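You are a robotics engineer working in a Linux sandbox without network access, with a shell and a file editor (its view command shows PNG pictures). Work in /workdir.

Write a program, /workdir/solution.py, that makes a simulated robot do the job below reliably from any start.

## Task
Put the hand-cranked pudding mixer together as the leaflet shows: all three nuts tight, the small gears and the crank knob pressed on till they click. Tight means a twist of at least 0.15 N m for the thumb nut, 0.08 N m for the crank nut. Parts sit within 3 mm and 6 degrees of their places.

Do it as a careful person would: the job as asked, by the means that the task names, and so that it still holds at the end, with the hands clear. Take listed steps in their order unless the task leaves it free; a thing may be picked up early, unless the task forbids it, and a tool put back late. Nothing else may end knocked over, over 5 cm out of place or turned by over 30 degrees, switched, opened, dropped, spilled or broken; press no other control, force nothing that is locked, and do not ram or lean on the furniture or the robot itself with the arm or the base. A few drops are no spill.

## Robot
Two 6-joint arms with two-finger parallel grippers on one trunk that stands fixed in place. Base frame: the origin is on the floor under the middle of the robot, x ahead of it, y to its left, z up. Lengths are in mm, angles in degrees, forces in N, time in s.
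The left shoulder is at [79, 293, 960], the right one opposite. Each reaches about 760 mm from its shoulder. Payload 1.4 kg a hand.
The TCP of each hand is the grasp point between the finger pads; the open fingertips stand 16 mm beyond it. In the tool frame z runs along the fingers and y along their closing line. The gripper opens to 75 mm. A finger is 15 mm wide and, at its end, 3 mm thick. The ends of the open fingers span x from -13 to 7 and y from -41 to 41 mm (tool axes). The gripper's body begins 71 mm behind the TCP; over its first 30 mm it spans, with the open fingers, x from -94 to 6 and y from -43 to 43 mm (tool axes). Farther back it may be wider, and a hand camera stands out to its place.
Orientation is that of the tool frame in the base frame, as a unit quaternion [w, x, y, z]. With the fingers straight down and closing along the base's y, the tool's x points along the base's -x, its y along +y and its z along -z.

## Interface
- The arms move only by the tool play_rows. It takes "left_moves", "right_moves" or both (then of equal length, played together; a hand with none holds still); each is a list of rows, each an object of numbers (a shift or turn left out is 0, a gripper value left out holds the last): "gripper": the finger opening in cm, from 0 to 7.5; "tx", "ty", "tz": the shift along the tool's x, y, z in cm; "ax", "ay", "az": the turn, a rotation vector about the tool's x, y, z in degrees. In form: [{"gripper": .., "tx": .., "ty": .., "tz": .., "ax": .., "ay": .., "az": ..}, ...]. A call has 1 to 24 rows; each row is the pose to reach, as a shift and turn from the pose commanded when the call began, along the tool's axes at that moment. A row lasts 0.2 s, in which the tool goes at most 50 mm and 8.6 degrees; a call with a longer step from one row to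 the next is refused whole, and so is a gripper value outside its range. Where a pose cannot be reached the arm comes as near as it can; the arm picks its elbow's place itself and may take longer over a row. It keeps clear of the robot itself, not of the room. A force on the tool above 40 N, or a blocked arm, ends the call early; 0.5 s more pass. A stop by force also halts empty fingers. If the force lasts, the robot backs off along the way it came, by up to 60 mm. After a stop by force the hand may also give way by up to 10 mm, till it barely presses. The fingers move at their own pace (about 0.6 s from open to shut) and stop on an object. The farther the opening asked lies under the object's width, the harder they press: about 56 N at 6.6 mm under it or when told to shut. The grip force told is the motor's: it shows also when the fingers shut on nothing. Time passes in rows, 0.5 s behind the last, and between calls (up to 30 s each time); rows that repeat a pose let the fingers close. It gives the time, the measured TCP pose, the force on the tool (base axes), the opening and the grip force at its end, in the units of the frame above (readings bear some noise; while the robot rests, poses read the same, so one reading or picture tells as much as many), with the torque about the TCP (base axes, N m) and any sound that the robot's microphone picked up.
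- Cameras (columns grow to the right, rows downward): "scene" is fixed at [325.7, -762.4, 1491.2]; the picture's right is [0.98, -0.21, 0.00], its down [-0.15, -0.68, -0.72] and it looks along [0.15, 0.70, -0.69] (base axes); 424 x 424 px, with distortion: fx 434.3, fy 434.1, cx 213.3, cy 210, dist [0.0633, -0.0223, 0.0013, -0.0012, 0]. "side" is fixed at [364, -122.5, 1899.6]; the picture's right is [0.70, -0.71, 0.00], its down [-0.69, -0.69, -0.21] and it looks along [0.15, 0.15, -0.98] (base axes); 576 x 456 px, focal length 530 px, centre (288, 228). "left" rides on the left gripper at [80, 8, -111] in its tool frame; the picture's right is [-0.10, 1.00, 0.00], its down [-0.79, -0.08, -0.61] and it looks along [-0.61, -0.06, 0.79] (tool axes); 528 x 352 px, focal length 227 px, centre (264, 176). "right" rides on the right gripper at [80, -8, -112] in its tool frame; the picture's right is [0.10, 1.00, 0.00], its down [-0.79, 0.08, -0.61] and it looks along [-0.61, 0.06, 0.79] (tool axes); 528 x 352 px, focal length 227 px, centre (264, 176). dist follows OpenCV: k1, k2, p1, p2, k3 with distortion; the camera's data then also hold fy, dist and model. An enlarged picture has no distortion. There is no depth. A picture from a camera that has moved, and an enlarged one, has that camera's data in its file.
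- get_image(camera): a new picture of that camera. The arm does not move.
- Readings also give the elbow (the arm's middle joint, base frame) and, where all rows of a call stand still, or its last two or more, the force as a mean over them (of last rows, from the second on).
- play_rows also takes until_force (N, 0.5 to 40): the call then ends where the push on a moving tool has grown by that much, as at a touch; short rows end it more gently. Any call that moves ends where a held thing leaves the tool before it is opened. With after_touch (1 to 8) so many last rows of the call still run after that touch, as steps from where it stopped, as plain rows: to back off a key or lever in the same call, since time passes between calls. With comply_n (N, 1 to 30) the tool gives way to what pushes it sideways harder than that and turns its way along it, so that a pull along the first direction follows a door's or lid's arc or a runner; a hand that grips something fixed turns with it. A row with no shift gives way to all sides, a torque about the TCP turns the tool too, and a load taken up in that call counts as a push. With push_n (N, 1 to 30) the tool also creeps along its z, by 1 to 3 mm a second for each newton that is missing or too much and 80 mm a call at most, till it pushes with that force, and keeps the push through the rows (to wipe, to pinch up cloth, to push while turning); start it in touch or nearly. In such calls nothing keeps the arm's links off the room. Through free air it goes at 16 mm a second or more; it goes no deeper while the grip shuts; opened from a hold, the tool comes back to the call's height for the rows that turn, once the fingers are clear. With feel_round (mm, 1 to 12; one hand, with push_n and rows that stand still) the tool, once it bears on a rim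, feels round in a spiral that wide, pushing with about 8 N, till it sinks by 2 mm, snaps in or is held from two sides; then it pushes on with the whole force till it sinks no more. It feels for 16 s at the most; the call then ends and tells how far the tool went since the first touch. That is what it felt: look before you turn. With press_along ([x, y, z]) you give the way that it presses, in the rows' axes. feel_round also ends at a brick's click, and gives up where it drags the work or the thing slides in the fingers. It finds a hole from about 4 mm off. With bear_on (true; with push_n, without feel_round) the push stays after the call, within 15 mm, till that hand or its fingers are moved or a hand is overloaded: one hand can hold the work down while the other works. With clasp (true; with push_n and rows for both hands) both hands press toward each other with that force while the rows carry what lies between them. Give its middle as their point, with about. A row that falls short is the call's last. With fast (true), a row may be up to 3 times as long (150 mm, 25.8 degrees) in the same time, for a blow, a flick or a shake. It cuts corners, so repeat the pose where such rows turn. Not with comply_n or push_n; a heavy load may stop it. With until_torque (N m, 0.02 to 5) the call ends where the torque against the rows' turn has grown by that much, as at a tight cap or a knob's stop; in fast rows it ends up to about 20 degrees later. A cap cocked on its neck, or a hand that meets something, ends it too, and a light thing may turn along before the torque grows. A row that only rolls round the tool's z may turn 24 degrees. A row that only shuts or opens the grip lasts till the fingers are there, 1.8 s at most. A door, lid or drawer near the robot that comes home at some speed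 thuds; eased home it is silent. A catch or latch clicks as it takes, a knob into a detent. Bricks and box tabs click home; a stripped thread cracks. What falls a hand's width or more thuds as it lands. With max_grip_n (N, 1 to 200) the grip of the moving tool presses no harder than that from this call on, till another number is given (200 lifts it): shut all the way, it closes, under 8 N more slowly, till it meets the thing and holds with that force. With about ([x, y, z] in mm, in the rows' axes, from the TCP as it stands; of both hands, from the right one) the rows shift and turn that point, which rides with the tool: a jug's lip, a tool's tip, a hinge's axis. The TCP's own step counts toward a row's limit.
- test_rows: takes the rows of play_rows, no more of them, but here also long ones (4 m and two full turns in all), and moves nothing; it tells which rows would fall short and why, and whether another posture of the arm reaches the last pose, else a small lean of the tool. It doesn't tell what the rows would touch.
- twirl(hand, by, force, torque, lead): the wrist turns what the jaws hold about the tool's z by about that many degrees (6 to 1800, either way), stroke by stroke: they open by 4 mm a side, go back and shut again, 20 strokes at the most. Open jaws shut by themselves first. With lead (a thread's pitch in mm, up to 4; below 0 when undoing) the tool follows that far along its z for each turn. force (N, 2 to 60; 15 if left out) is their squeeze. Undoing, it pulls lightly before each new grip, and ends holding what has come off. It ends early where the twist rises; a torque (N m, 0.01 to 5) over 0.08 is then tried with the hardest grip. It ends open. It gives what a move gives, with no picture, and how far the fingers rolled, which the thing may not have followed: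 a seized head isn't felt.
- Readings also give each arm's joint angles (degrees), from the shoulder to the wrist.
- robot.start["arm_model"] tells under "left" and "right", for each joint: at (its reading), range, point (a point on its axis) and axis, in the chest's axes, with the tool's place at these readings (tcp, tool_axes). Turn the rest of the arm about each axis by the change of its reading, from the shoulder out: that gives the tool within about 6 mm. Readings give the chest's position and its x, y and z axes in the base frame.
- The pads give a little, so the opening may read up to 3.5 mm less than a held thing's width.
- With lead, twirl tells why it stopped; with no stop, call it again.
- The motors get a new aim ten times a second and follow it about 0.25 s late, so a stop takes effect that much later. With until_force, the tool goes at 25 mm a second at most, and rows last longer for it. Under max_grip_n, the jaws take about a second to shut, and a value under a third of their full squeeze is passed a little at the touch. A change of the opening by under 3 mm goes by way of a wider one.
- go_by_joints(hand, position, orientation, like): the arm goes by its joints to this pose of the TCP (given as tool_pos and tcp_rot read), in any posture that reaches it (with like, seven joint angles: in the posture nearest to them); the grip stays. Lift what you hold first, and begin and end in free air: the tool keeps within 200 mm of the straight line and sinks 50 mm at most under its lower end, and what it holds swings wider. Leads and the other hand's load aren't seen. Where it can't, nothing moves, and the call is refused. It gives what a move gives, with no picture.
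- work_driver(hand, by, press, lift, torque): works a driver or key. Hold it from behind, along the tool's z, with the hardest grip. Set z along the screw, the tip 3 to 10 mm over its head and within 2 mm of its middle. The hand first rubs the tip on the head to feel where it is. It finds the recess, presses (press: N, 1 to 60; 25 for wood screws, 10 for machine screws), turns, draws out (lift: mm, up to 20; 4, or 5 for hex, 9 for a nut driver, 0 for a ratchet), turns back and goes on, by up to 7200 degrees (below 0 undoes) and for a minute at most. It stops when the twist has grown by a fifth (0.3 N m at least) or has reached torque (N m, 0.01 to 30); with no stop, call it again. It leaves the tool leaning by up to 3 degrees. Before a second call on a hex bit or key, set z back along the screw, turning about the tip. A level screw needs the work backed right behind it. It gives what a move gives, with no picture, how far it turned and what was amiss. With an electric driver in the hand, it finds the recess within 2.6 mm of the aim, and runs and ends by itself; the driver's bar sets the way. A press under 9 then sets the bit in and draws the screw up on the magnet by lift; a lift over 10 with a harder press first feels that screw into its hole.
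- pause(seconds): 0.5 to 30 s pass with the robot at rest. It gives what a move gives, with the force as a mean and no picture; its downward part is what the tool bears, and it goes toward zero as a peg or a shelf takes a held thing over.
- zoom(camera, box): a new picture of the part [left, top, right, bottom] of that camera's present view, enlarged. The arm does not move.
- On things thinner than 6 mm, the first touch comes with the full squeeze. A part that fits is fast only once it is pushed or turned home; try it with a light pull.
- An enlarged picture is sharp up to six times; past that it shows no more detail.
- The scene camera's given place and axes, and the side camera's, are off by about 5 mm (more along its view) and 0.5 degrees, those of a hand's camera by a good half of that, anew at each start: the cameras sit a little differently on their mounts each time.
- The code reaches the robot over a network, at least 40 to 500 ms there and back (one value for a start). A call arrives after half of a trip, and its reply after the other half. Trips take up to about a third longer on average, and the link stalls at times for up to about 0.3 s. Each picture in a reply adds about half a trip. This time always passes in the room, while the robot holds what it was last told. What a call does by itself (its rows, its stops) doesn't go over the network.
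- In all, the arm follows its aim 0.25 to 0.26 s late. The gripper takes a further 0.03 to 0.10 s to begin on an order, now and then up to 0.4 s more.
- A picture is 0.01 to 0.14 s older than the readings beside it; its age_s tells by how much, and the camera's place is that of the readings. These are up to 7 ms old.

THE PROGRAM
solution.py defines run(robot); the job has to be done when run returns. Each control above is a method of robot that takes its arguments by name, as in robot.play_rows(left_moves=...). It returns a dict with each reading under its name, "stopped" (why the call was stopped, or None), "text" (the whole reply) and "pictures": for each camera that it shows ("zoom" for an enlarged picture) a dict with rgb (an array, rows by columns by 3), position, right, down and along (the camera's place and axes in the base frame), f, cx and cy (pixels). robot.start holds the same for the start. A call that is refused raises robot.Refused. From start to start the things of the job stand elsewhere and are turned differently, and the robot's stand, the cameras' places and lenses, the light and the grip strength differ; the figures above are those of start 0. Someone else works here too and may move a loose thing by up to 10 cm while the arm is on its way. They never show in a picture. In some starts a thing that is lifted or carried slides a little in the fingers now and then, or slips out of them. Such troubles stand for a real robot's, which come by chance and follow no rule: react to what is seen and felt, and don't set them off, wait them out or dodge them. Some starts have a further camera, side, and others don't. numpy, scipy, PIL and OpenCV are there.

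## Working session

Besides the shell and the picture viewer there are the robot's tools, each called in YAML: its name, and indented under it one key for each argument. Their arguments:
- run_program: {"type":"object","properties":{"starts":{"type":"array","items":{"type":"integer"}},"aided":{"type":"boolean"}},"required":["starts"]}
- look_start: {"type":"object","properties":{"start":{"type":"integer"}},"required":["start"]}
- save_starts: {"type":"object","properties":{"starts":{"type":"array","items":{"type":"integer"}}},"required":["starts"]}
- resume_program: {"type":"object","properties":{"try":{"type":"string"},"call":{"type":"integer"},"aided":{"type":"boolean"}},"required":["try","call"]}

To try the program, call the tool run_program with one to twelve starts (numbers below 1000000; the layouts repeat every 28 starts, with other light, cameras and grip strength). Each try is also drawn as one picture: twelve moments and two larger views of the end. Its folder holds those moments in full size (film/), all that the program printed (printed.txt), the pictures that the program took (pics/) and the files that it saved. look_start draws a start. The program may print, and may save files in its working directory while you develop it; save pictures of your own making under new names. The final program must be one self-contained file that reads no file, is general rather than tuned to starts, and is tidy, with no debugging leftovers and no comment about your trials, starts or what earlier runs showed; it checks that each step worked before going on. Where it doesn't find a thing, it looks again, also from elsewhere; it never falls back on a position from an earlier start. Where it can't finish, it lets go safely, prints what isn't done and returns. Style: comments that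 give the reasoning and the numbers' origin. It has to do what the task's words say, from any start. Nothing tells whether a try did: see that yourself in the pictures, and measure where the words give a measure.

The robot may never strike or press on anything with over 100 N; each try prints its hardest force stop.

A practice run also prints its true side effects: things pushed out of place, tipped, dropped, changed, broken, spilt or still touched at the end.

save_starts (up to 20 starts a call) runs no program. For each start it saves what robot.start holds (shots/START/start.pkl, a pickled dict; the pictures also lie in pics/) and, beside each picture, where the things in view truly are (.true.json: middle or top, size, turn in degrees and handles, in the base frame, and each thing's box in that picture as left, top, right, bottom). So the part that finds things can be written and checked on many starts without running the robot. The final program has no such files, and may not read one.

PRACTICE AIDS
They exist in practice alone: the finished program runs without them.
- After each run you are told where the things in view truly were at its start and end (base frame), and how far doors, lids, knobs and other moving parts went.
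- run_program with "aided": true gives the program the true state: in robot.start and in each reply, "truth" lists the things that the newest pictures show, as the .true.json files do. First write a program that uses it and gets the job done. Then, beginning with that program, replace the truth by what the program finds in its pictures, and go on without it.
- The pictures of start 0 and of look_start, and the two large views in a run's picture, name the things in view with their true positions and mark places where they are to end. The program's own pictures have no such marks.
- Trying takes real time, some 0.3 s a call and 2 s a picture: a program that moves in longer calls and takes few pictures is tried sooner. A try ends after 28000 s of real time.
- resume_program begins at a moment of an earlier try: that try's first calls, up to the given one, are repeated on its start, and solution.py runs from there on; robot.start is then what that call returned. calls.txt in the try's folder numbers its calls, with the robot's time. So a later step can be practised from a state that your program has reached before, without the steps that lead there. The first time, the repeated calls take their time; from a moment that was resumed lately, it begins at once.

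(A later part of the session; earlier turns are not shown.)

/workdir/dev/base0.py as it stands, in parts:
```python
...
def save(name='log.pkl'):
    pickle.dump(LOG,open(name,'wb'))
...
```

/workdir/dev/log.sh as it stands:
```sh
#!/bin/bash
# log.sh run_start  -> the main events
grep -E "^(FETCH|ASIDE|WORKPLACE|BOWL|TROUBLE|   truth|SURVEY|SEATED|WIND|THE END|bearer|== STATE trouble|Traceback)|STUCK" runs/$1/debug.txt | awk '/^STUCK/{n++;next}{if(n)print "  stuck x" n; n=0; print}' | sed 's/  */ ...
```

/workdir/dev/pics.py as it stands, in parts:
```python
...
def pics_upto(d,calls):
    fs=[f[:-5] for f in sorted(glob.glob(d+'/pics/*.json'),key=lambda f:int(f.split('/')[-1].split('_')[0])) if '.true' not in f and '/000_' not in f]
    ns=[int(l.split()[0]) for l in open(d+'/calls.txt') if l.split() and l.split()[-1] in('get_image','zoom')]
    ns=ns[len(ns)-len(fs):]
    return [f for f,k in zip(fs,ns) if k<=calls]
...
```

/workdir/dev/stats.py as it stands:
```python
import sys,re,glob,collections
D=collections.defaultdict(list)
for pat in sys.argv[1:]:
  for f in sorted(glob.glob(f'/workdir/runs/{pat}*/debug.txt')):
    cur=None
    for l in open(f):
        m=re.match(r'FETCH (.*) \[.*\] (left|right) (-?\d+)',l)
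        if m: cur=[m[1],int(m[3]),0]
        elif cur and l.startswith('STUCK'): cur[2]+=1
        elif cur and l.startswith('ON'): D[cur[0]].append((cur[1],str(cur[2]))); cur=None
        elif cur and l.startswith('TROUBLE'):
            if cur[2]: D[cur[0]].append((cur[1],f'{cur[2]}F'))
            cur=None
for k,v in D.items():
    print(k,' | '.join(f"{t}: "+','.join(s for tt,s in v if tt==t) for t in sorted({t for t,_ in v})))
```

run_program:
  starts: [33,36,38,43,45,47,60,63]
  aided: true

```text
start 33: the program ran to its end; ended at 1583 s after 1054 calls; force stops 0; side effects: none; picture: runs/043_start33/film.png
truly, at the start (base frame, mm): mixer bowl middle [540.0, 208.0, 776.0], turned -90.0 degrees; wire beater middle [625.0, -167.0, 772.0], turned 39.0 degrees; wire beater middle [537.0, -288.0, 772.0], turned -15.0 degrees; gear bridge middle [312.0, 511.0, 751.0], turned -90.0 degrees; large gear middle [386.0, 232.0, 737.0], turned 88.0 degrees; gear cover middle [448.0, -51.0, 735.0], turned -90.0 degrees; crank arm middle [446.0, -261.0, 731.0], turned 159.0 degrees; splash lid middle [409.0, 542.0, 738.0], turned -90.0 degrees; splash lid middle [507.0, 542.0, 738.0], turned -90.0 degrees; small gear middle [383.0, -58.0, 732.0], turned 97.0 degrees; small gear middle [400.0, 105.0, 728.0], turned 94.0 degrees; thumb nut middle [360.0, -204.0, 731.0], turned -86.0 degrees; thumb nut middle [300.0, 173.0, 727.0], turned 173.0 degrees; crank nut middle [551.0, 402.0, 730.0], turned 166.0 degrees; crank knob middle [400.0, 288.0, 738.0], turned 33.0 degrees; grey lid tray middle [417.0, 510.0, 726.0], turned -90.0 degrees
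truly, at the end (base frame, mm): mixer bowl middle [405.0, 137.0, 776.0], turned -141.0 degrees; wire beater middle [433.0, 159.0, 779.0], turned 54.0 degrees; wire beater middle [378.0, 114.0, 779.0], turned 9.0 degrees; gear bridge middle [405.0, 137.0, 837.0], turned -141.0 degrees; large gear middle [405.0, 137.0, 835.0], turned 159.0 degrees; gear cover middle [405.0, 137.0, 829.0], turned -140.0 degrees; crank arm middle [424.0, 152.0, 853.0], turned 39.0 degrees; splash lid middle [448.0, 87.0, 818.0], turned -140.0 degrees; splash lid middle [364.0, 185.0, 818.0], turned 40.0 degrees; small gear middle [433.0, 159.0, 827.0], turned 114.0 degrees; small gear middle [378.0, 114.0, 827.0], turned 55.0 degrees; thumb nut middle [319.0, 66.0, 825.0], turned -176.0 degrees; thumb nut middle [491.0, 207.0, 825.0], turned 0.0 degrees; crank nut middle [405.0, 137.0, 860.0], turned 137.0 degrees; crank knob middle [445.0, 168.0, 868.0], turned 87.0 degrees; grey lid tray middle [417.0, 510.0, 726.0], turned -90.0 degrees
Trying again: the splash lid is not where it was.
The mixer is put together.

start 36: the program ran to its end; ended at 1844 s after 1093 calls; force stops 0; side effects: none; picture: runs/043_start36/film.png
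truly, at the start (base frame, mm): mixer bowl middle [548.0, 44.0, 776.0], turned -90.0 degrees; wire beater middle [690.0, -293.0, 772.0], turned 150.0 degrees; wire beater middle [284.0, -270.0, 772.0], turned -146.0 degrees; gear bridge middle [339.0, 329.0, 751.0], turned -86.0 degrees; large gear middle [646.0, -195.0, 737.0], turned 177.0 degrees; gear cover middle [443.0, -297.0, 735.0], turned 83.0 degrees; crank arm middle [453.0, -410.0, 731.0], turned 171.0 degrees; splash lid middle [434.0, 368.0, 738.0], turned -86.0 degrees; splash lid middle [532.0, 376.0, 738.0], turned -86.0 degrees; small gear middle [619.0, -261.0, 728.0], turned 17.0 degrees; small gear middle [375.0, -368.0, 732.0], turned 88.0 degrees; thumb nut middle [302.0, -4.0, 727.0], turned 70.0 degrees; thumb nut middle [361.0, -438.0, 727.0], turned 99.0 degrees; crank nut middle [324.0, 53.0, 726.0], turned 33.0 degrees; crank knob middle [400.0, -43.0, 738.0], turned -13.0 degrees; grey gear tray middle [448.0, -246.0, 732.0], turned -90.0 degrees
truly, at the end (base frame, mm): mixer bowl middle [417.0, 66.0, 776.0], turned -106.0 degrees; wire beater middle [427.0, 101.0, 779.0], turned -165.0 degrees; wire beater middle [407.0, 32.0, 779.0], turned -137.0 degrees; gear bridge middle [417.0, 65.0, 837.0], turned -106.0 degrees; large gear middle [418.0, 65.0, 835.0], turned -106.0 degrees; gear cover middle [418.0, 66.0, 829.0], turned 74.0 degrees; crank arm middle [411.0, 42.0, 853.0], turned -106.0 degrees; splash lid middle [480.0, 48.0, 818.0], turned -106.0 degrees; splash lid middle [357.0, 83.0, 818.0], turned 75.0 degrees; small gear middle [427.0, 101.0, 827.0], turned -136.0 degrees; small gear middle [407.0, 32.0, 827.0], turned -121.0 degrees; thumb nut middle [448.0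, 173.0, 825.0], turned 55.0 degrees; thumb nut middle [386.0, -40.0, 825.0], turned 160.0 degrees; crank nut middle [417.0, 65.0, 860.0], turned 44.0 degrees; crank knob middle [404.0, 16.0, 868.0], turned 138.0 degrees; grey lid tray middle [444.0, 337.0, 726.0], turned -86.0 degrees
The mixer is put together.

start 38: the program ran to its end; ended at 1741 s after 1109 calls; force stops 0; side effects: none; picture: runs/043_start38/film.png
truly, at the start (base frame, mm): mixer bowl middle [548.0, 144.0, 776.0], turned -90.0 degrees; wire beater middle [598.0, -143.0, 772.0], turned 42.0 degrees; wire beater middle [552.0, -58.0, 776.0], turned 100.0 degrees; gear bridge middle [363.0, 431.0, 751.0], turned -84.0 degrees; large gear middle [628.0, -30.0, 737.0], turned -11.0 degrees; gear cover middle [443.0, -92.0, 735.0], turned -90.0 degrees; crank arm middle [499.0, -228.0, 735.0], turned 80.0 degrees; splash lid middle [456.0, 474.0, 738.0], turned -84.0 degrees; splash lid middle [554.0, 485.0, 738.0], turned -84.0 degrees; small gear middle [294.0, 195.0, 728.0], turned -62.0 degrees; small gear middle [662.0, -229.0, 728.0], turned 80.0 degrees; thumb nut middle [404.0, 198.0, 727.0], turned 148.0 degrees; thumb nut middle [574.0, -308.0, 727.0], turned -80.0 degrees; crank nut middle [334.0, 142.0, 726.0], turned 135.0 degrees; crank knob middle [270.0, 349.0, 738.0], turned 44.0 degrees; grey lid tray middle [467.0, 443.0, 726.0], turned -84.0 degrees
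truly, at the end (base frame, mm): mixer bowl middle [391.0, 89.0, 776.0], turned -112.0 degrees; wire beater middle [405.0, 123.0, 779.0], turned 82.0 degrees; wire beater middle [378.0, 56.0, 779.0], turned 128.0 degrees; gear bridge middle [391.0, 89.0, 837.0], turned -112.0 degrees; large gear middle [391.0, 89.0, 835.0], turned 8.0 degrees; gear cover middle [391.0, 89.0, 829.0], turned -112.0 degrees; crank arm middle [401.0, 111.0, 854.0], turned 67.0 degrees; splash lid middle [334.0, 115.0, 818.0], turned 67.0 degrees; splash lid middle [452.0, 64.0, 818.0], turned -113.0 degrees; small gear middle [378.0, 56.0, 827.0], turned 128.0 degrees; small gear middle [405.0, 123.0, 827.0], turned 98.0 degrees; thumb nut middle [433.0, 192.0, 825.0], turned 127.0 degrees; thumb nut middle [350.0, -14.0, 825.0], turned -130.0 degrees; crank nut middle [391.0, 89.0, 860.0], turned 174.0 degrees; crank knob middle [411.0, 136.0, 868.0], turned -23.0 degrees; grey lid tray middle [467.0, 443.0, 726.0], turned -84.0 degrees
The mixer is put together.

start 43: the program ran to its end; ended at 1599 s after 1055 calls; force stops 0; side effects: none; picture: runs/043_start43/film.png
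truly, at the start (base frame, mm): mixer bowl middle [553.0, 47.0, 776.0], turned -89.0 degrees; wire beater middle [383.0, -345.0, 776.0], turned -42.0 degrees; wire beater middle [417.0, -270.0, 776.0], turned -123.0 degrees; gear bridge middle [328.0, 351.0, 751.0], turned -92.0 degrees; large gear middle [672.0, -269.0, 737.0], turned 113.0 degrees; gear cover middle [361.0, -53.0, 731.0], turned 7.0 degrees; crank arm middle [444.0, -170.0, 735.0], turned 47.0 degrees; splash lid middle [426.0, 380.0, 738.0], turned -92.0 degrees; splash lid middle [524.0, 376.0, 738.0], turned -92.0 degrees; small gear middle [276.0, -328.0, 728.0], turned 10.0 degrees; small gear middle [566.0, -412.0, 728.0], turned -37.0 degrees; thumb nut middle [251.0, -227.0, 727.0], turned -135.0 degrees; thumb nut middle [490.0, -410.0, 727.0], turned -158.0 degrees; crank nut middle [665.0, 358.0, 726.0], turned -19.0 degrees; crank knob middle [627.0, 304.0, 738.0], turned -101.0 degrees; grey lid tray middle [433.0, 348.0, 726.0], turned -92.0 degrees
truly, at the end (base frame, mm): mixer bowl middle [432.0, 37.0, 776.0], turned -104.0 degrees; wire beater middle [423.0, 3.0, 779.0], turned 1.0 degrees; wire beater middle [441.0, 72.0, 779.0], turned -89.0 degrees; gear bridge middle [431.0, 37.0, 837.0], turned -105.0 degrees; large gear middle [432.0, 37.0, 835.0], turned 134.0 degrees; gear cover middle [432.0, 38.0, 829.0], turned -105.0 degrees; crank arm middle [439.0, 60.0, 854.0], turned 73.0 degrees; splash lid middle [371.0, 55.0, 818.0], turned 75.0 degrees; splash lid middle [495.0, 20.0, 818.0], turned -106.0 degrees; small gear middle [441.0, 72.0, 827.0], turned 61.0 degrees; small gear middle [423.0, 3.0, 827.0], turned 151.0 degrees; thumb nut middle [460.0, 145.0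, 825.0], turned -38.0 degrees; thumb nut middle [404.0, -70.0, 825.0], turned -77.0 degrees; crank nut middle [431.0, 37.0, 860.0], turned -77.0 degrees; crank knob middle [447.0, 86.0, 868.0], turned -132.0 degrees; grey lid tray middle [433.0, 348.0, 726.0], turned -92.0 degrees
The mixer is put together.

start 45: the program ran to its end; ended at 2024 s after 1205 calls; force stops 0; side effects: none; picture: runs/043_start45/film.png
truly, at the start (base frame, mm): mixer bowl middle [548.0, 44.0, 776.0], turned -90.0 degrees; wire beater middle [369.0, -154.0, 776.0], turned 41.0 degrees; wire beater middle [675.0, -328.0, 772.0], turned 95.0 degrees; gear bridge middle [349.0, 382.0, 751.0], turned -97.0 degrees; large gear middle [368.0, -5.0, 737.0], turned -23.0 degrees; gear cover middle [414.0, -309.0, 735.0], turned 60.0 degrees; crank arm middle [313.0, -445.0, 731.0], turned 106.0 degrees; splash lid middle [449.0, 402.0, 738.0], turned -97.0 degrees; splash lid middle [546.0, 389.0, 738.0], turned -97.0 degrees; small gear middle [344.0, -65.0, 728.0], turned 87.0 degrees; small gear middle [315.0, 156.0, 728.0], turned 165.0 degrees; thumb nut middle [656.0, -446.0, 727.0], turned -131.0 degrees; thumb nut middle [493.0, -450.0, 727.0], turned 147.0 degrees; crank nut middle [363.0, 169.0, 726.0], turned 109.0 degrees; crank knob middle [281.0, -14.0, 738.0], turned -50.0 degrees; grey lid tray middle [453.0, 369.0, 726.0], turned -97.0 degrees
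truly, at the end (base frame, mm): mixer bowl middle [433.0, 46.0, 776.0], turned -81.0 degrees; wire beater middle [438.0, 10.0, 779.0], turned 69.0 degrees; wire beater middle [427.0, 82.0, 779.0], turned 145.0 degrees; gear bridge middle [432.0, 46.0, 837.0], turned -81.0 degrees; large gear middle [432.0, 46.0, 835.0], turned -24.0 degrees; gear cover middle [431.0, 47.0, 829.0], turned 99.0 degrees; crank arm middle [436.0, 23.0, 853.0], turned -82.0 degrees; splash lid middle [496.0, 53.0, 818.0], turned -82.0 degrees; splash lid middle [368.0, 36.0, 818.0], turned 99.0 degrees; small gear middle [438.0, 10.0, 827.0], turned 174.0 degrees; small gear middle [427.0, 82.0, 827.0], turned 159.0 degrees; thumb nut middle [415.0, 156.0, 825.0], turned -74.0 degrees; thumb nut middle [450.0, -64.0, 825.0], turned -172.0 degrees; crank nut middle [432.0, 46.0, 860.0], turned 114.0 degrees; crank knob middle [439.0, -4.0, 868.0], turned 66.0 degrees; grey lid tray middle [453.0, 369.0, 726.0], turned -97.0 degrees
Trying again: the crank arm can't be made out in the fingers.
Trying again: the crank arm is not where it was.
The mixer is put together.

start 47: the program ran to its end; ended at 1634 s after 986 calls; force stops 0; side effects: none; picture: runs/043_start47/film.png
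truly, at the start (base frame, mm): mixer bowl middle [595.0, 201.0, 776.0], turned -90.0 degrees; wire beater middle [577.0, -249.0, 772.0], turned -125.0 degrees; wire beater middle [439.0, -238.0, 772.0], turned 94.0 degrees; gear bridge middle [371.0, 497.0, 751.0], turned -92.0 degrees; large gear middle [364.0, 88.0, 737.0], turned -163.0 degrees; gear cover middle [498.0, -51.0, 735.0], turned -90.0 degrees; crank arm middle [407.0, -151.0, 735.0], turned -57.0 degrees; splash lid middle [470.0, 525.0, 738.0], turned -92.0 degrees; splash lid middle [586.0, 517.0, 738.0], turned 91.0 degrees; small gear middle [453.0, 295.0, 728.0], turned -8.0 degrees; small gear middle [467.0, 134.0, 728.0], turned 114.0 degrees; thumb nut middle [710.0, -109.0, 727.0], turned 25.0 degrees; thumb nut middle [316.0, -86.0, 727.0], turned -63.0 degrees; crank nut middle [513.0, 402.0, 730.0], turned 173.0 degrees; crank knob middle [369.0, 274.0, 738.0], turned -140.0 degrees; grey lid tray middle [476.0, 493.0, 726.0], turned -92.0 degrees
truly, at the end (base frame, mm): mixer bowl middle [408.0, 140.0, 776.0], turned -126.0 degrees; wire beater middle [387.0, 111.0, 779.0], turned -81.0 degrees; wire beater middle [429.0, 169.0, 779.0], turned 144.0 degrees; gear bridge middle [409.0, 140.0, 837.0], turned -126.0 degrees; large gear middle [409.0, 139.0, 835.0], turned 175.0 degrees; gear cover middle [408.0, 139.0, 829.0], turned -125.0 degrees; crank arm middle [423.0, 159.0, 853.0], turned 55.0 degrees; splash lid middle [462.0, 102.0, 818.0], turned -126.0 degrees; splash lid middle [357.0, 177.0, 818.0], turned 54.0 degrees; small gear middle [387.0, 111.0, 827.0], turned -172.0 degrees; small gear middle [429.0, 169.0, 827.0], turned -96.0 degrees; thumb nut middle [343.0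, 50.0, 825.0], turned 53.0 degrees; thumb nut middle [473.0, 230.0, 825.0], turned -48.0 degrees; crank nut middle [409.0, 140.0, 860.0], turned 143.0 degrees; crank knob middle [438.0, 181.0, 868.0], turned 123.0 degrees; grey lid tray middle [476.0, 493.0, 726.0], turned -92.0 degrees
The mixer is put together.

start 60: the program ran to its end; ended at 1644 s after 1016 calls; force stops 0; side effects: none; picture: runs/043_start60/film.png
truly, at the start (base frame, mm): mixer bowl middle [455.0, -184.0, 776.0], turned -3.0 degrees; wire beater middle [292.0, -534.0, 772.0], turned 165.0 degrees; wire beater middle [433.0, -377.0, 772.0], turned 99.0 degrees; gear bridge middle [377.0, 83.0, 751.0], turned 88.0 degrees; large gear middle [619.0, -334.0, 737.0], turned -31.0 degrees; gear cover middle [463.0, -533.0, 735.0], turned -90.0 degrees; crank arm middle [372.0, -493.0, 735.0], turned -142.0 degrees; splash lid middle [455.0, 112.0, 738.0], turned -91.0 degrees; splash lid middle [553.0, 110.0, 738.0], turned -91.0 degrees; small gear middle [666.0, -502.0, 728.0], turned 9.0 degrees; small gear middle [432.0, -750.0, 728.0], turned -37.0 degrees; thumb nut middle [282.0, -470.0, 727.0], turned 14.0 degrees; thumb nut middle [396.0, -664.0, 731.0], turned -126.0 degrees; crank nut middle [278.0, -112.0, 726.0], turned 133.0 degrees; crank knob middle [654.0, -35.0, 738.0], turned -11.0 degrees; grey lid tray middle [462.0, 79.0, 726.0], turned -91.0 degrees
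truly, at the end (base frame, mm): mixer bowl middle [443.0, -163.0, 776.0], turned -73.0 degrees; wire beater middle [432.0, -129.0, 779.0], turned -148.0 degrees; wire beater middle [454.0, -198.0, 779.0], turned 92.0 degrees; gear bridge middle [444.0, -163.0, 837.0], turned 107.0 degrees; large gear middle [444.0, -163.0, 835.0], turned 49.0 degrees; gear cover middle [444.0, -163.0, 829.0], turned 107.0 degrees; crank arm middle [451.0, -186.0, 853.0], turned -73.0 degrees; splash lid middle [505.0, -143.0, 818.0], turned -73.0 degrees; splash lid middle [382.0, -183.0, 818.0], turned 108.0 degrees; small gear middle [454.0, -198.0, 827.0], turned 107.0 degrees; small gear middle [432.0, -129.0, 827.0], turned -28.0 degrees; thumb nut middle [476.0, -269.0, 825.0], turned -7.0 degrees; thumb nut middle [410.0, -57.0, 825.0], turned -40.0 degrees; crank nut middle [444.0, -163.0, 860.0], turned 78.0 degrees; crank knob middle [459.0, -211.0, 868.0], turned 1.0 degrees; grey gear tray middle [448.0, -546.0, 732.0], turned -90.0 degrees
Trying again: no hand can take the crank nut.
The mixer is put together.

start 63: the program ran to its end; ended at 1860 s after 1123 calls; force stops 0; side effects: none; picture: runs/043_start63/film.png
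truly, at the start (base frame, mm): mixer bowl middle [635.0, 46.0, 776.0], turned -94.0 degrees; wire beater middle [486.0, 67.0, 772.0], turned 109.0 degrees; wire beater middle [377.0, -150.0, 772.0], turned 33.0 degrees; gear bridge middle [457.0, 355.0, 751.0], turned -71.0 degrees; large gear middle [671.0, -325.0, 741.0], turned 98.0 degrees; gear cover middle [624.0, -172.0, 735.0], turned -143.0 degrees; crank arm middle [582.0, -310.0, 735.0], turned 162.0 degrees; splash lid middle [539.0, 416.0, 738.0], turned -71.0 degrees; splash lid middle [632.0, 448.0, 738.0], turned -71.0 degrees; small gear middle [487.0, 173.0, 728.0], turned -45.0 degrees; small gear middle [498.0, -76.0, 728.0], turned 35.0 degrees; thumb nut middle [417.0, 22.0, 727.0], turned 65.0 degrees; thumb nut middle [475.0, -473.0, 727.0], turned 166.0 degrees; crank nut middle [416.0, 157.0, 726.0], turned -26.0 degrees; crank knob middle [429.0, -66.0, 738.0], turned 17.0 degrees; grey gear tray middle [548.0, -246.0, 732.0], turned -90.0 degrees
truly, at the end (base frame, mm): mixer bowl middle [463.0, 47.0, 776.0], turned -102.0 degrees; wire beater middle [471.0, 82.0, 779.0], turned 108.0 degrees; wire beater middle [456.0, 12.0, 779.0], turned 49.0 degrees; gear bridge middle [464.0, 46.0, 837.0], turned -102.0 degrees; large gear middle [464.0, 46.0, 835.0], turned 138.0 degrees; gear cover middle [465.0, 46.0, 829.0], turned -101.0 degrees; crank arm middle [459.0, 23.0, 854.0], turned -102.0 degrees; splash lid middle [404.0, 62.0, 818.0], turned 78.0 degrees; splash lid middle [528.0, 35.0, 818.0], turned -100.0 degrees; small gear middle [471.0, 82.0, 827.0], turned -27.0 degrees; small gear middle [456.0, 12.0, 827.0], turned 19.0 degrees; thumb nut middle [486.0, 156.0,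 825.0], turned 116.0 degrees; thumb nut middle [441.0, -62.0, 825.0], turned -180.0 degrees; crank nut middle [464.0, 46.0, 860.0], turned -33.0 degrees; crank knob middle [454.0, -4.0, 868.0], turned -80.0 degrees; grey lid tray middle [557.0, 388.0, 726.0], turned -71.0 degrees
Trying again: the small gear is not where it was.
The mixer is put together.
```

```bash
cd /workdir; python3 dev/stats.py 043 | cut -c1-220; for s in 33 36 38 43 45 47 60 63; do echo "== $s"; grep ">>" runs/043_start$s/debug.txt | sed 's/.*heard: //' | sort | uniq -c | sort -rn | head -8 | cut -c1-160 | tr '\n' ';'; echo; done
```

```text
beater 0: 0,0,0 | 20: 0,0,0,0,0,0 | 30: 0,0,0 | 38: 0,0,0 | 45: 0
bridge 0: 0,0,0,0,0,0,0,0
thumb nut 0: 0,0,1,0,1,0,0,0,0,0,0 | 10: 0 | 38: 0 | 45: 0,0 | 50: 0
small gear 0: 0,2,0,0,0,0,0,0,5,0,0,0 | 20: 0 | 30: 0 | 38: 0,0
large gear 0: 0,0,0 | 20: 0 | 30: 1,0 | 38: 0,0
cover 0: 0,0 | 20: 0,2 | 30: 0,0,1 | 38: 0
crank arm 0: 0,0,0 | 20: 0,0,0,0,0
crank nut 0: 0,0,0,0,0 | 30: 0,1 | 45: 1
crank knob 0: 0,0,0,0,0 | 20: 0,0 | 45: 0
splash lid 0: 0,0,0,0,0,0,0,0,0,0,0 | 10: 0,0 | 20: 0 | 30: 0,0
== 33
      3 snap;
== 36
      3 snap;
== 38
      3 snap;
== 43
      3 snap;
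== 45
      3 snap;
== 47
      3 snap;
== 60
      3 snap;
== 63
      3 snap;
```

View /workdir/runs/043_start45/film.png

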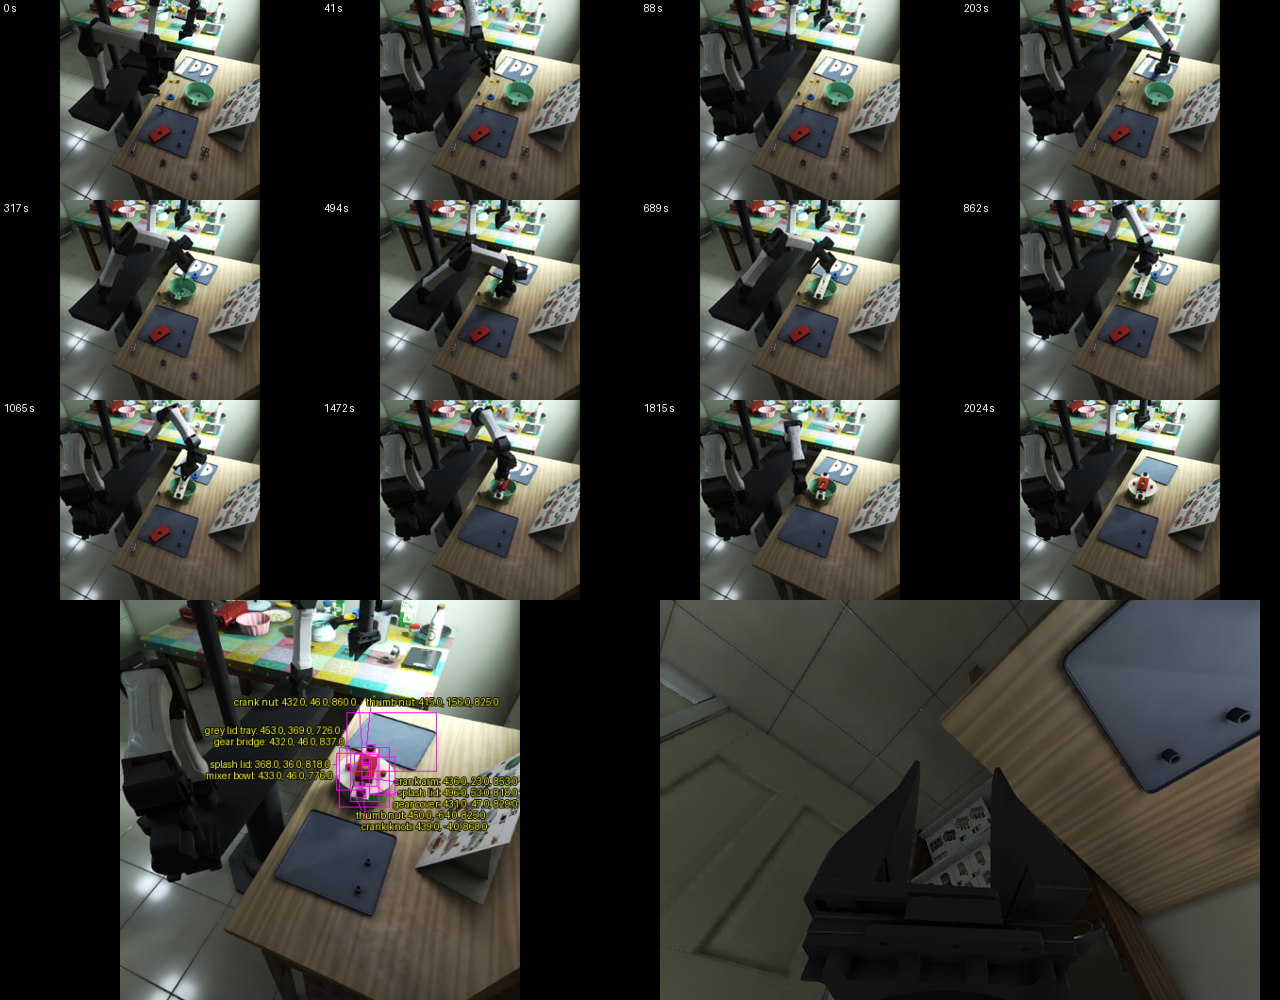

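```bash
cd /workdir; grep -n -B14 -A22 "^TROUBLE" runs/043_start45/debug.txt | cut -c1-220 | head -110
```

```text
483-mixer 0 0.57 [-0.23  0.69  1.2   0.07 -0.1   0.25] 720.5 True
484-SEATED cover 0.86 [ 1.03  0.23 -0.25  0.26 -0.09 -0.34] true [ 1.1  0.9 -0.5] y-1 t0
485-== STATE cover0 call 757 t 1540
486-mixer 12 0.58 [-1.75  0.26 -1.15  0.11  0.23  0.2 ] 719.4 True
487-bearer 0.66 [ -1.02   1.13   1.35   0.41  -0.11 -10.22]
488-FETCH crank arm [ 311. -466.  720.] right 20 2.5 0.2
489-look crank arm 0.52 [-0.57 -0.24  1.51  0.44 -0.11  0.47]
490-down [-0.36 -0.47 -0.19 -0.16  0.17  0.19]
491-look crank arm 0.63 [ 0.5   1.45  0.23  0.15 -0.09  0.24]
492-down [ 1.04 -2.31  0.07 -0.14  0.03  0.07]
493-down [ 0.23 -0.25 -0.89 -0.04  0.25  0.21]
494-shut [ 0.34 -0.44 -0.81  0.    0.1   0.24] 24.3 53.8
495-held 0.21 [-0.09 -0.13 -0.55 -0.42  0.13 -0.33] 24.3
496-held 0.25 [-0.77 -0.01  0.67  1.28 -1.34  0.19] 24.3
497:TROUBLE the crank arm can't be made out in the fingers
498-== STATE trouble1 call 780 t 1575
499-   truth: mixer bowl [430.0, 50.0, 776.0] y-86.0 t0; crank arm [418.0, 30.0, 876.0] y-111.0 t0
500-held 0.29 [-0.91 -0.08  0.71  0.71 -0.44  1.46] 24.3
501-put [-0.32  0.02  0.46  0.24  0.18 -0.15] [-2.5  1.9 12.9]
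502-look crank arm 0.5 [  1.41  -0.63   0.55  -0.13  -0.51 -13.7 ]
503-mixer 12 0.59 [ 0.22 -0.14  0.34 -0.01 -0.01 -0.05] 719.7 True
504-mixer 12 0.59 [-0.24 -0.49  0.14 -0.03  0.   -0.05] 719.8 True
505-bearer 0.66 [-0.97  1.03  1.27  0.19 -0.17  0.3 ]
506-ASIDE crank arm [ 333. -499.  721.] right 0 0 4.0 [284. 102. 720.] -102
507-look crank arm 0.53 [-0.84  1.44 -0.34 -0.69  0.38 -0.09]
508-down [ 0.16 -0.71  0.58  0.05  0.04 -0.27]
509-look crank arm 0.59 [-0.13 -0.16  0.42 -0.37  0.1   0.06]
510-shut [-0.01 -0.74 -0.46  0.12 -0.11 -0.08] 24.6 54.0
511-held 0.6 [-0.72 -0.2  -0.21  1.14 -0.01 -0.01] 24.6
512-put [-0.56 -0.56 -0.51 -0.01  0.17  0.06] [-2.8 -3.5  3.4]
513-look crank arm 0.68 [ 0.69  2.14 -0.99  0.5  -0.11 -1.13]
514-FETCH crank arm [285. 103. 719.] left 50 5.3 0.2
515-look crank arm 0.12 [ 8.41 -7.36  1.49  0.05  0.29 -3.36]
516:TROUBLE the crank arm is not where it was
517-== STATE trouble2 call 820 t 1652
518-   truth: mixer bowl [430.0, 50.0, 776.0] y-86.0 t0; crank arm [326.0, 158.0, 731.0] y-100.0 t0
519-mixer 12 0.61 [-0.9  -0.72 -0.44  0.03  0.02 -0.14] 719.4 True
520-examine crank arm [315. 162. 720.] 0.63
521-EXAMINED crank arm 0 0.63 at [317. 161. 720.] y-100 l0 true [326.0, 158.0, 731.0] y-100.0 t0
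522-== STATE surveyed call 838 t 1698
523-SURVEY off: ['tray (122, 0)', 'tray (120, 0)', 'splash lid (20, 0)', 'splash lid (115, 4)', 'cover (116, 1)', 'bridge (116, 1)', 'beater (115, 1)', 'beater (115, 1)', 'thumb nut (69, 0)', 'thumb nut (117, 0)', 'large
524-mixer 12 0.61 [-0.19 -0.57  0.25 -0.11  0.04 -0.06] 719.6 True
525-bearer 0.67 [-0.89  1.11  1.39  0.23 -0.23  0.01]
526-ASIDE crank arm [321. 183. 720.] left 30 0 7.7 [364. 382. 724.] -100
527-look crank arm 0.71 [ 0.37 -2.07 -1.62  0.23  0.07 -0.37]
528-down [-1.04 -0.01  0.38 -0.21  0.01 -0.08]
529-look crank arm 0.73 [ 0.51  0.56 -0.52  0.12  0.22 -0.07]
530-shut [-0.64 -0.99  0.57 -0.37 -0.01 -0.  ] 24.3 54.4
531-held 0.82 [-0.68 -0.01 -0.37 -0.57  0.45 -0.83] 24.3
532-put [-0.05 -0.71 -0.45 -0.07  0.23 -0.07] [-2.8 -0.5  8.1]
533-look crank arm 0.71 [-0.25 -2.73 -0.29  0.04  0.26 -0.88]
534-FETCH crank arm [363. 378. 724.] left 0 0.7 0.2
535-look crank arm 0.68 [-0.18 -1.   -1.67 -0.36 -0.03  0.21]
536-down [-0.33  0.1  -0.49  0.04 -0.06 -0.09]
537-look crank arm 0.72 [ 0.93  1.38  0.92  0.13 -0.33  0.43]
538-down [-0.3  -0.12 -0.48  0.04 -0.06 -0.04]
```

```bash
cd /workdir; dev/log.sh 043_start60 170; for s in 33 63; do grep -A2 "^TROUBLE" runs/043_start$s/debug.txt | cut -c1-250; grep -B3 "^TROUBLE" runs/043_start$s/debug.txt | cut -c1-200; done; grep -h FINAL runs/043_start*/debug.txt | awk '{print}' | sort | cut -c1-100 | awk 'BEGIN{FS="[][]"}{split($2,a," "); r=sqrt(a[1]^2+a[2]^2); k=$1; if(r>m[k])m[k]=r; if(a[3]^2>z[k]^2)z[k]=a[3]}END{for(k in m)print k,m[k],z[k]}'
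```

```text
SURVEY off: ['crank knob (5, 0)', 'large gear (1, -14)'] missing []
WORKPLACE 3.2 [451. -188. 720.] [401. -173. 720.] 132 []
BOWL [5.09 0.33 0.24 0.05 -0.05 1.45]
FETCH beater [287. -537. 720.] right 0 0.0 0.0
SEATED beater 0.72 [-0.34 -0.79 -1.7 -0. 0.01 0.12] true [0.1 0.2 0.] y91 t0
FETCH beater [429. -380. 720.] right 0 0.0 0.0
SEATED beater 0.7 [-0.64 -0.99 -0.92 -0.19 0.1 -0.18] true [-0.1 -0.2 0.] y90 t0
FETCH bridge [374. 79. 724.] right 0 0.4 0.0
SEATED bridge 0.74 [-0.25 -0.28 0.32 -0.56 -0.14 0.05] true [-0. 0. 0.] y1 t0
FETCH thumb nut [389. -666. 724.] right 10 2.2 0.0
SEATED thumb nut 0.77 [-0.06 0.24 -0.47 0.03 -0.12 -0.49] true [0. 0.8 0.] y-130 t0
WIND right 0 230
ASIDE thumb nut [277. -472. 720.] right -12 1 7.2 [400. -340. 720.] -26
FETCH thumb nut [398. -339. 722.] right 0 0.2 0.0
SEATED thumb nut 0.74 [0.2 0.83 0.22 -0.36 0.05 -0.11] true [-0.8 -0.8 0.] y10 t0
WIND right 0 220
FETCH small gear [426. -755. 720.] right 30 3.3 0.2
SEATED small gear 0.74 [-0.77 -0.18 0.07 0.14 -0.18 0.09] true [0.4 -0.1 0.5] y-30 t0
FETCH small gear [661. -507. 720.] right 38 4.1 0.2
SEATED small gear 0.64 [0.69 -0.2 0.73 0.04 0.12 -0.08] true [0.5 -0.4 0.5] y0 t0
FETCH large gear [615. -336. 720.] right 20 2.8 1.0
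SEATED large gear 0.65 [0.26 -0.72 -0.5 -0.41 -0.43 0.49] true [0.9 -0.5 0.] y-60 t0
FETCH cover [457. -536. 724.] right 0 0.7 0.5
SEATED cover 0.78 [0.06 -0.81 -0.46 -0.35 0.15 0.03] true [0.3 -1.4 -0.5] y-180 t0
bearer 0.6 [-0.24 0.26 0.56 0.7 0.41 -0.4]
FETCH crank arm [386. -481. 724.] right 0 0.9 0.4
SEATED crank arm 0.69 [0.08 0.04 0.44 -0.68 -2.28 -0.34] true [-1.8 -0.8 -1.] y-1 t2
TROUBLE no hand can take the crank nut
== STATE trouble1 call 698 t 1466
 truth: mixer bowl [410.0, -158.0, 776.0] y-58.0 t0
WORKPLACE 3.3 [406. -160. 721.] [446. -175. 721.] 107 []
BOWL [-6.43 7.54 0.41 -0.22 0.16 -0.02]
FETCH crank nut [275. -114. 720.] right 0 0.2 0.0
SEATED crank nut 0.84 [-0.21 0.3 0.44 0.01 0.11 -0.13] true [0.7 -1.2 0.] y130 t0
WIND right 0 220
bearer 0.69 [1.71 1.16 -0.94 1.77 0.04 0.26]
FETCH crank knob [655. -40. 720.] right 45 3.9 0.0
SEATED crank knob 0.69 [0.37 -3.96 0.17 -0.27 -1.96 1.12] true [-0.2 -4.8 -0.3] y-12 t2
bearer 0.64 [1.54 0.5 0.07 1. -0.17 3.23]
bearer 0.65 [0.89 0.21 0.76 0.8 -0.16 -5.79]
bearer 0.65 [1.03 0.29 0.37 0.92 -0.38 1.65]
ASIDE splash lid [387. 109. 724.] right 20 0 3.2 [338. -536. 724.] -76
FETCH splash lid [337. -536. 724.] right 0 1.5 1.1
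SEATED splash lid 0.75 [0.17 -0.35 -0.49 -1.15 -1.06 0.61] true [1. -1.1 -0.5] y0 t0
ASIDE splash lid [486. 107. 724.] right 38 0 5.9 [378. -278. 720.] 164
FETCH splash lid [381. -279. 722.] right 30 3.0 1.6
SEATED splash lid 0.73 [-0.57 -1.08 -0.3 -0.23 0.22 -0.03] true [-0.2 0.2 -0.5] y1 t0
bearer 0.66 [0.87 0.27 0.68 0.57 0.01 -0.69]
THE END []
TROUBLE the splash lid is not where it was
== STATE trouble1 call 942 t 1868
   truth: mixer bowl [457.0, 137.0, 776.0] y-141.0 t0; splash lid [338.0, 525.0, 738.0] y-67.0 t0; splash lid [507.0, 542.0, 738.0] y-90.0 t0
ASKEW -0.8
FETCH splash lid [345. 543. 724.] left 0 1.8 1.4
look splash lid 0.1 [-0.46 -3.88 -0.61  0.18  0.03  2.46]
TROUBLE the splash lid is not where it was
TROUBLE the small gear is not where it was
== STATE trouble1 call 626 t 1348
   truth: mixer bowl [463.0, 47.0, 776.0] y-102.0 t0; small gear [470.0, 82.0, 827.0] y-27.0 t0; small gear [498.0, -76.0, 728.0] y35.0 t0
== STATE smallgear0 call 622 t 1338
FETCH small gear [494. -81. 720.] right 0 11.6 2.2
look small gear 0.24 [ 7.27  2.16 -0.14  0.04  0.02  2.2 ]
TROUBLE the small gear is not where it was
FINAL bridge  1.44222 
FINAL thumb nut  1.52315 -2.1
FINAL large gear  1.44222 
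FINAL crank knob  2.05183 -0.3
FINAL splash lid  2.1587 -0.5
FINAL crank arm  2.81603 -1.
FINAL small gear  0.894427 0.5
FINAL cover  2.28035 -0.5
FINAL beater  0.894427 
FINAL crank nut  1.44222 -0.8
```

```bash
cd /workdir; grep -H "FINAL \(crank\|thumb\|splash\|cover\)" runs/04[23]_start*/debug.txt | sed 's/runs.//; s/.debug.txt:FINAL//' | sort -k2,3 -s | awk '{printf "%s%s", $0, (NR%3?"   |   ":"\n")}' | sed 's/  */ /g' | cut -c1-220; cat dev/truth.py
```

```text
042_start29 cover [ 0.5 1.3 -0.5] y-180 t0 | 042_start31 cover [ 0.2 -1. -0.5] y0 t0 | 042_start36 cover [ 1.4 0.1 -0.5] y0 t0
042_start39 cover [ 0.7 0.7 -0.5] y180 t0 | 043_start36 cover [ 0.3 -1. -0.5] y0 t0 | 043_start38 cover [ 0. -0. -0.5] y-180 t0
043_start43 cover [ 1. 0.2 -0.5] y-1 t0 | 043_start45 cover [ 1.3 1.8 -0.5] y0 t0 | 042_start46 cover [-0. -0. -0.5] y1 t0
043_start33 cover [-0. -0. -0.5] y-179 t0 | 043_start60 cover [-0.3 -1. -0.5] y180 t0 | 043_start63 cover [-0.6 -2.2 -0.5] y-179 t0
042_start30 cover [-0.7 -1.2 -0.5] y-1 t0 | 043_start47 cover [-0.8 -0.6 -0.5] y-179 t0 | 042_start33 cover [-1. -0.1 -0.5] y180 t0
042_start40 cover [-1.1 0.9 -0.5] y-180 t0 | 042_start29 crank arm [1.7 0.8 0. ] y0 t2 | 042_start30 crank arm [ 1. -1.5 -1. ] y-2 t2
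042_start31 crank arm [-2.1 -1.2 -1. ] y1 t2 | 042_start33 crank arm [-2.2 -0.7 -0. ] y2 t2 | 042_start36 crank arm [-1.4 0.9 -1. ] y1 t2
042_start39 crank arm [-1.4 0.7 -0. ] y-1 t2 | 042_start40 crank arm [ 1. 0.6 -1. ] y0 t2 | 042_start46 crank arm [-3.1 0.2 -1. ] y1 t2
043_start33 crank arm [ 2.2 -0.3 -1. ] y-1 t2 | 043_start36 crank arm [-2.7 -0.8 -1. ] y1 t2 | 043_start38 crank arm [ 2.2 -0.6 -0. ] y-2 t2
043_start43 crank arm [ 2. -0.1 -0. ] y-2 t2 | 043_start45 crank arm [-1.2 0.2 -1. ] y1 t2 | 043_start47 crank arm [ 2.2 -1.4 -1. ] y-1 t2
043_start60 crank arm [-2.3 -0.9 -1. ] y2 t2 | 043_start63 crank arm [-2.3 -1.1 -0. ] y2 t2 | 042_start29 crank knob [-0.1 -0.8 -0.3] y0 t2
042_start30 crank knob [-0.6 -1.8 -0.3] y-130 t2 | 042_start31 crank knob [-1.3 -2.1 -0.3] y25 t2 | 042_start36 crank knob [-0. 0.7 -0.3] y-6 t2
042_start39 crank knob [ 0.1 0.7 -0.3] y-88 t2 | 042_start40 crank knob [-0.2 0.2 -0.3] y78 t2 | 042_start46 crank knob [-1.2 1.1 -0.3] y-149 t2
043_start33 crank knob [ 0.3 -0.8 -0.3] y34 t2 | 043_start36 crank knob [-1.4 -1. -0.3] y-10 t2 | 043_start38 crank knob [ 0.8 -0.5 -0.3] y-91 t2
043_start43 crank knob [ 0.9 -1.1 -0.3] y-100 t2 | 043_start45 crank knob [-0. 1.6 -0.3] y147 t2 | 043_start47 crank knob [ 0.5 -0.3 -0.3] y69 t2
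043_start60 crank knob [-0.3 -1.3 -0.3] y74 t2 | 043_start63 crank knob [-1.5 -1.4 -0.3] y22 t2 | 042_start29 crank nut [ 0. 0. -0.2] y-9 t0
042_start30 crank nut [ 0.2 -1. -0.7] y69 t0 | 042_start31 crank nut [ 0.2 -1. -0.7] y-69 t0 | 042_start33 crank nut [ 0.1 -1. -1.1] y-170 t0
042_start36 crank nut [ 0.7 0.7 -0.5] y50 t0 | 042_start39 crank nut [ 0.7 0.7 -0.5] y169 t0 | 042_start40 crank nut [-1.1 0.9 -0.2] y-150 t0
042_start46 crank nut [-0.4 0.9 -0.6] y49 t0 | 043_start33 crank nut [ 0. 0. -0.8] y150 t0 | 043_start36 crank nut [-1. -0.3 -0.6] y10 t0
043_start38 crank nut [ 0. -0. -0.7] y111 t0 | 043_start43 crank nut [-0.2 1. -0.4] y-30 t0 | 043_start45 crank nut [ 0.2 1. -0.7] y110 t0
043_start47 crank nut [ 0.6 -0.8 -0.5] y150 t0 | 043_start60 crank nut [-0.3 -1. -0.5] y111 t0 | 043_start63 crank nut [-0.8 -1.2 -0.2] y-9 t0
042_start29 splash lid [ 1.3 -0.5 -0.5] y0 t0 | 042_start29 splash lid [ 1.3 -0.5 -0.5] y-180 t0 | 042_start30 splash lid [ 0.1 -2.2 -0.5] y178 t0
042_start30 splash lid [ 0.1 -2.2 -0.5] y-2 t0 | 042_start31 splash lid [-0.6 -1.3 -0.5] y179 t0 | 042_start31 splash lid [-0.6 -1.3 -0.5] y-1 t0
042_start36 splash lid [-0.1 -1. -0.5] y-179 t0 | 042_start36 splash lid [-0.1 -1. -0.5] y1 t0 | 042_start39 splash lid [ 0.2 -1.8 -0.5] y180 t0
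042_start39 splash lid [ 0.2 -1.8 -0.5] y0 t0 | 042_start40 splash lid [-0.4 -0.3 -0.5] y-180 t0 | 042_start40 splash lid [-0.4 -0.3 -0.5] y0 t0
042_start46 splash lid [-1. -0.3 -0.5] y180 t0 | 042_start46 splash lid [-1. -0.3 -0.5] y0 t0 | 043_start33 splash lid [-0.5 -0.9 -0.5] y-179 t0
043_start33 splash lid [-0.5 -0.9 -0.5] y1 t0 | 043_start36 splash lid [ 0.1 -1.5 -0.5] y0 t0 | 043_start36 splash lid [ 0.1 -1.5 -0.5] y180 t0
043_start38 splash lid [ 0.8 -1.9 -0.5] y179 t0 | 043_start38 splash lid [ 0.8 -1.9 -0.5] y-1 t0 | 043_start43 splash lid [ 1. -1.3 -0.5] y178 t0
043_start43 splash lid [ 1. -1.3 -0.5] y-2 t0 | 043_start45 splash lid [ 0.3 1.8 -0.5] y0 t0 | 043_start45 splash lid [ 0.3 1.8 -0.5] y-180 t0
043_start47 splash lid [-0. -1. -0.5] y180 t0 | 043_start47 splash lid [-0. -1. -0.5] y0 t0 | 043_start60 splash lid [-0.2 0.2 -0.5] y-179 t0
043_start60 splash lid [-0.2 0.2 -0.5] y1 t0 | 043_start63 splash lid [-0.5 -2.1 -0.5] y-178 t0 | 043_start63 splash lid [-0.5 -2.1 -0.5] y2 t0
042_start29 thumb nut [-0.4 -0.5 -0.7] y151 t0 | 042_start29 thumb nut [-0.5 0.1 -0.5] y-29 t0 | 042_start30 thumb nut [ 0.1 -1. -0.5] y90 t0
042_start30 thumb nut [ 0.1 -0. -1.3] y-90 t0 | 042_start31 thumb nut [ 0.4 -1.1 -1.8] y31 t0 | 042_start31 thumb nut [ 0.8 0.3 -1. ] y70 t0
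042_start33 thumb nut [ 0.1 -1.1 -1. ] y-129 t0 | 042_start33 thumb nut [ 0. 0.1 -0.5] y130 t0 | 042_start36 thumb nut [ 0.5 0.6 -0.5] y90 t0
042_start36 thumb nut [ 0.1 0.1 -0.5] y50 t0 | 042_start39 thumb nut [ 0.6 1.1 -0.6] y10 t0 | 042_start39 thumb nut [ 0.8 -1.1 -0.5] y-10 t0
042_start40 thumb nut [-0.4 -0.2 -1.1] y-170 t0 | 042_start40 thumb nut [-0.5 0.1 -0.9] y-170 t0 | 042_start46 thumb nut [-0.6 -0.3 -1. ] y151 t0
042_start46 thumb nut [-0.3 -0.1 -0.5] y-110 t0 | 043_start33 thumb nut [-0.5 -0.4 -0.5] y-129 t0 | 043_start33 thumb nut [-0.1 -0.4 -0.6] y150 t0
043_start36 thumb nut [ 0.6 1.4 -1.3] y89 t0 | 043_start36 thumb nut [ 0.4 -1.2 -0.5] y29 t0 | 043_start38 thumb nut [ 0.2 0.6 -0.5] y91 t0
043_start38 thumb nut [ 0.2 -1.5 -1.3] y-110 t0 | 043_start43 thumb nut [ 0.4 1. -0.6] y150 t0 | 043_start43 thumb nut [ 0.6 -0.8 -1. ] y-130 t0
043_start45 thumb nut [-0.3 -0.2 -0.6] y110 t0 | 043_start45 thumb nut [ 0.5 1.2 -0.6] y-149 t0 | 043_start47 thumb nut [ 0. 0.1 -0.8] y-110 t0
043_start47 thumb nut [-0. -0.1 -1. ] y-30 t0 | 043_start60 thumb nut [ 0. 0.5 -0.6] y-130 t0 | 043_start60 thumb nut [-0. -0.5 -0.5] y-29 t0
043_start63 thumb nut [ 0.4 -0.6 -0.5] y30 t0 | 043_start63 thumb nut [-0.2 -0.4 -2.1] y130 t0 | 
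NAMES={'mixer bowl':BOWL,'wire beater':BEATER,'gear bridge':BRIDGE,'large gear':LARGE_GEAR,'gear cover':COVER,'crank arm':CRANK,'splash lid':LID,'small gear':SMALL_GEAR,'thumb nut':THUMB_NUT,'crank nut':CRANK_NUT,'crank knob':KNOB,'grey lid tray':TRAY,'grey gear tray':TRAY}
def true_thing(t,off=(0,0,0)):
    k=NAMES[t['name']]; c={CRANK:[22,0,0],LID:[0,64,0]}.get(k,[0,0,0])
    return Thing(k,upright([*(np.array(t['centre'])+off)[:2],t['foot_top_z'][0]],t['yaw'])@pose(-np.array(c,float)))
```

```bash
cd /workdir; cat > /tmp/v.py <<'E'
exec(open('/workdir/dev/pics.py').read())
d='/workdir/runs/043_start45'
fs=pics_upto(d,783)[-6:]
print(fs)
ims=[Image.open(f+'.png').convert('RGB') for f in fs]
o=Image.new('RGB',(528*3,352*2))
for k,i in enumerate(ims): o.paste(i,((k%3)*528,(k//3)*352))
o.save('/tmp/a.png')
E
OMP_NUM_THREADS=1 python3 /tmp/v.py
```

```text
['/workdir/runs/043_start45/pics/826_zoom', '/workdir/runs/043_start45/pics/829_zoom', '/workdir/runs/043_start45/pics/834_zoom', '/workdir/runs/043_start45/pics/839_right', '/workdir/runs/043_start45/pics/840_zoom', '/workdir/runs/043_start45/pics/843_zoom']
```

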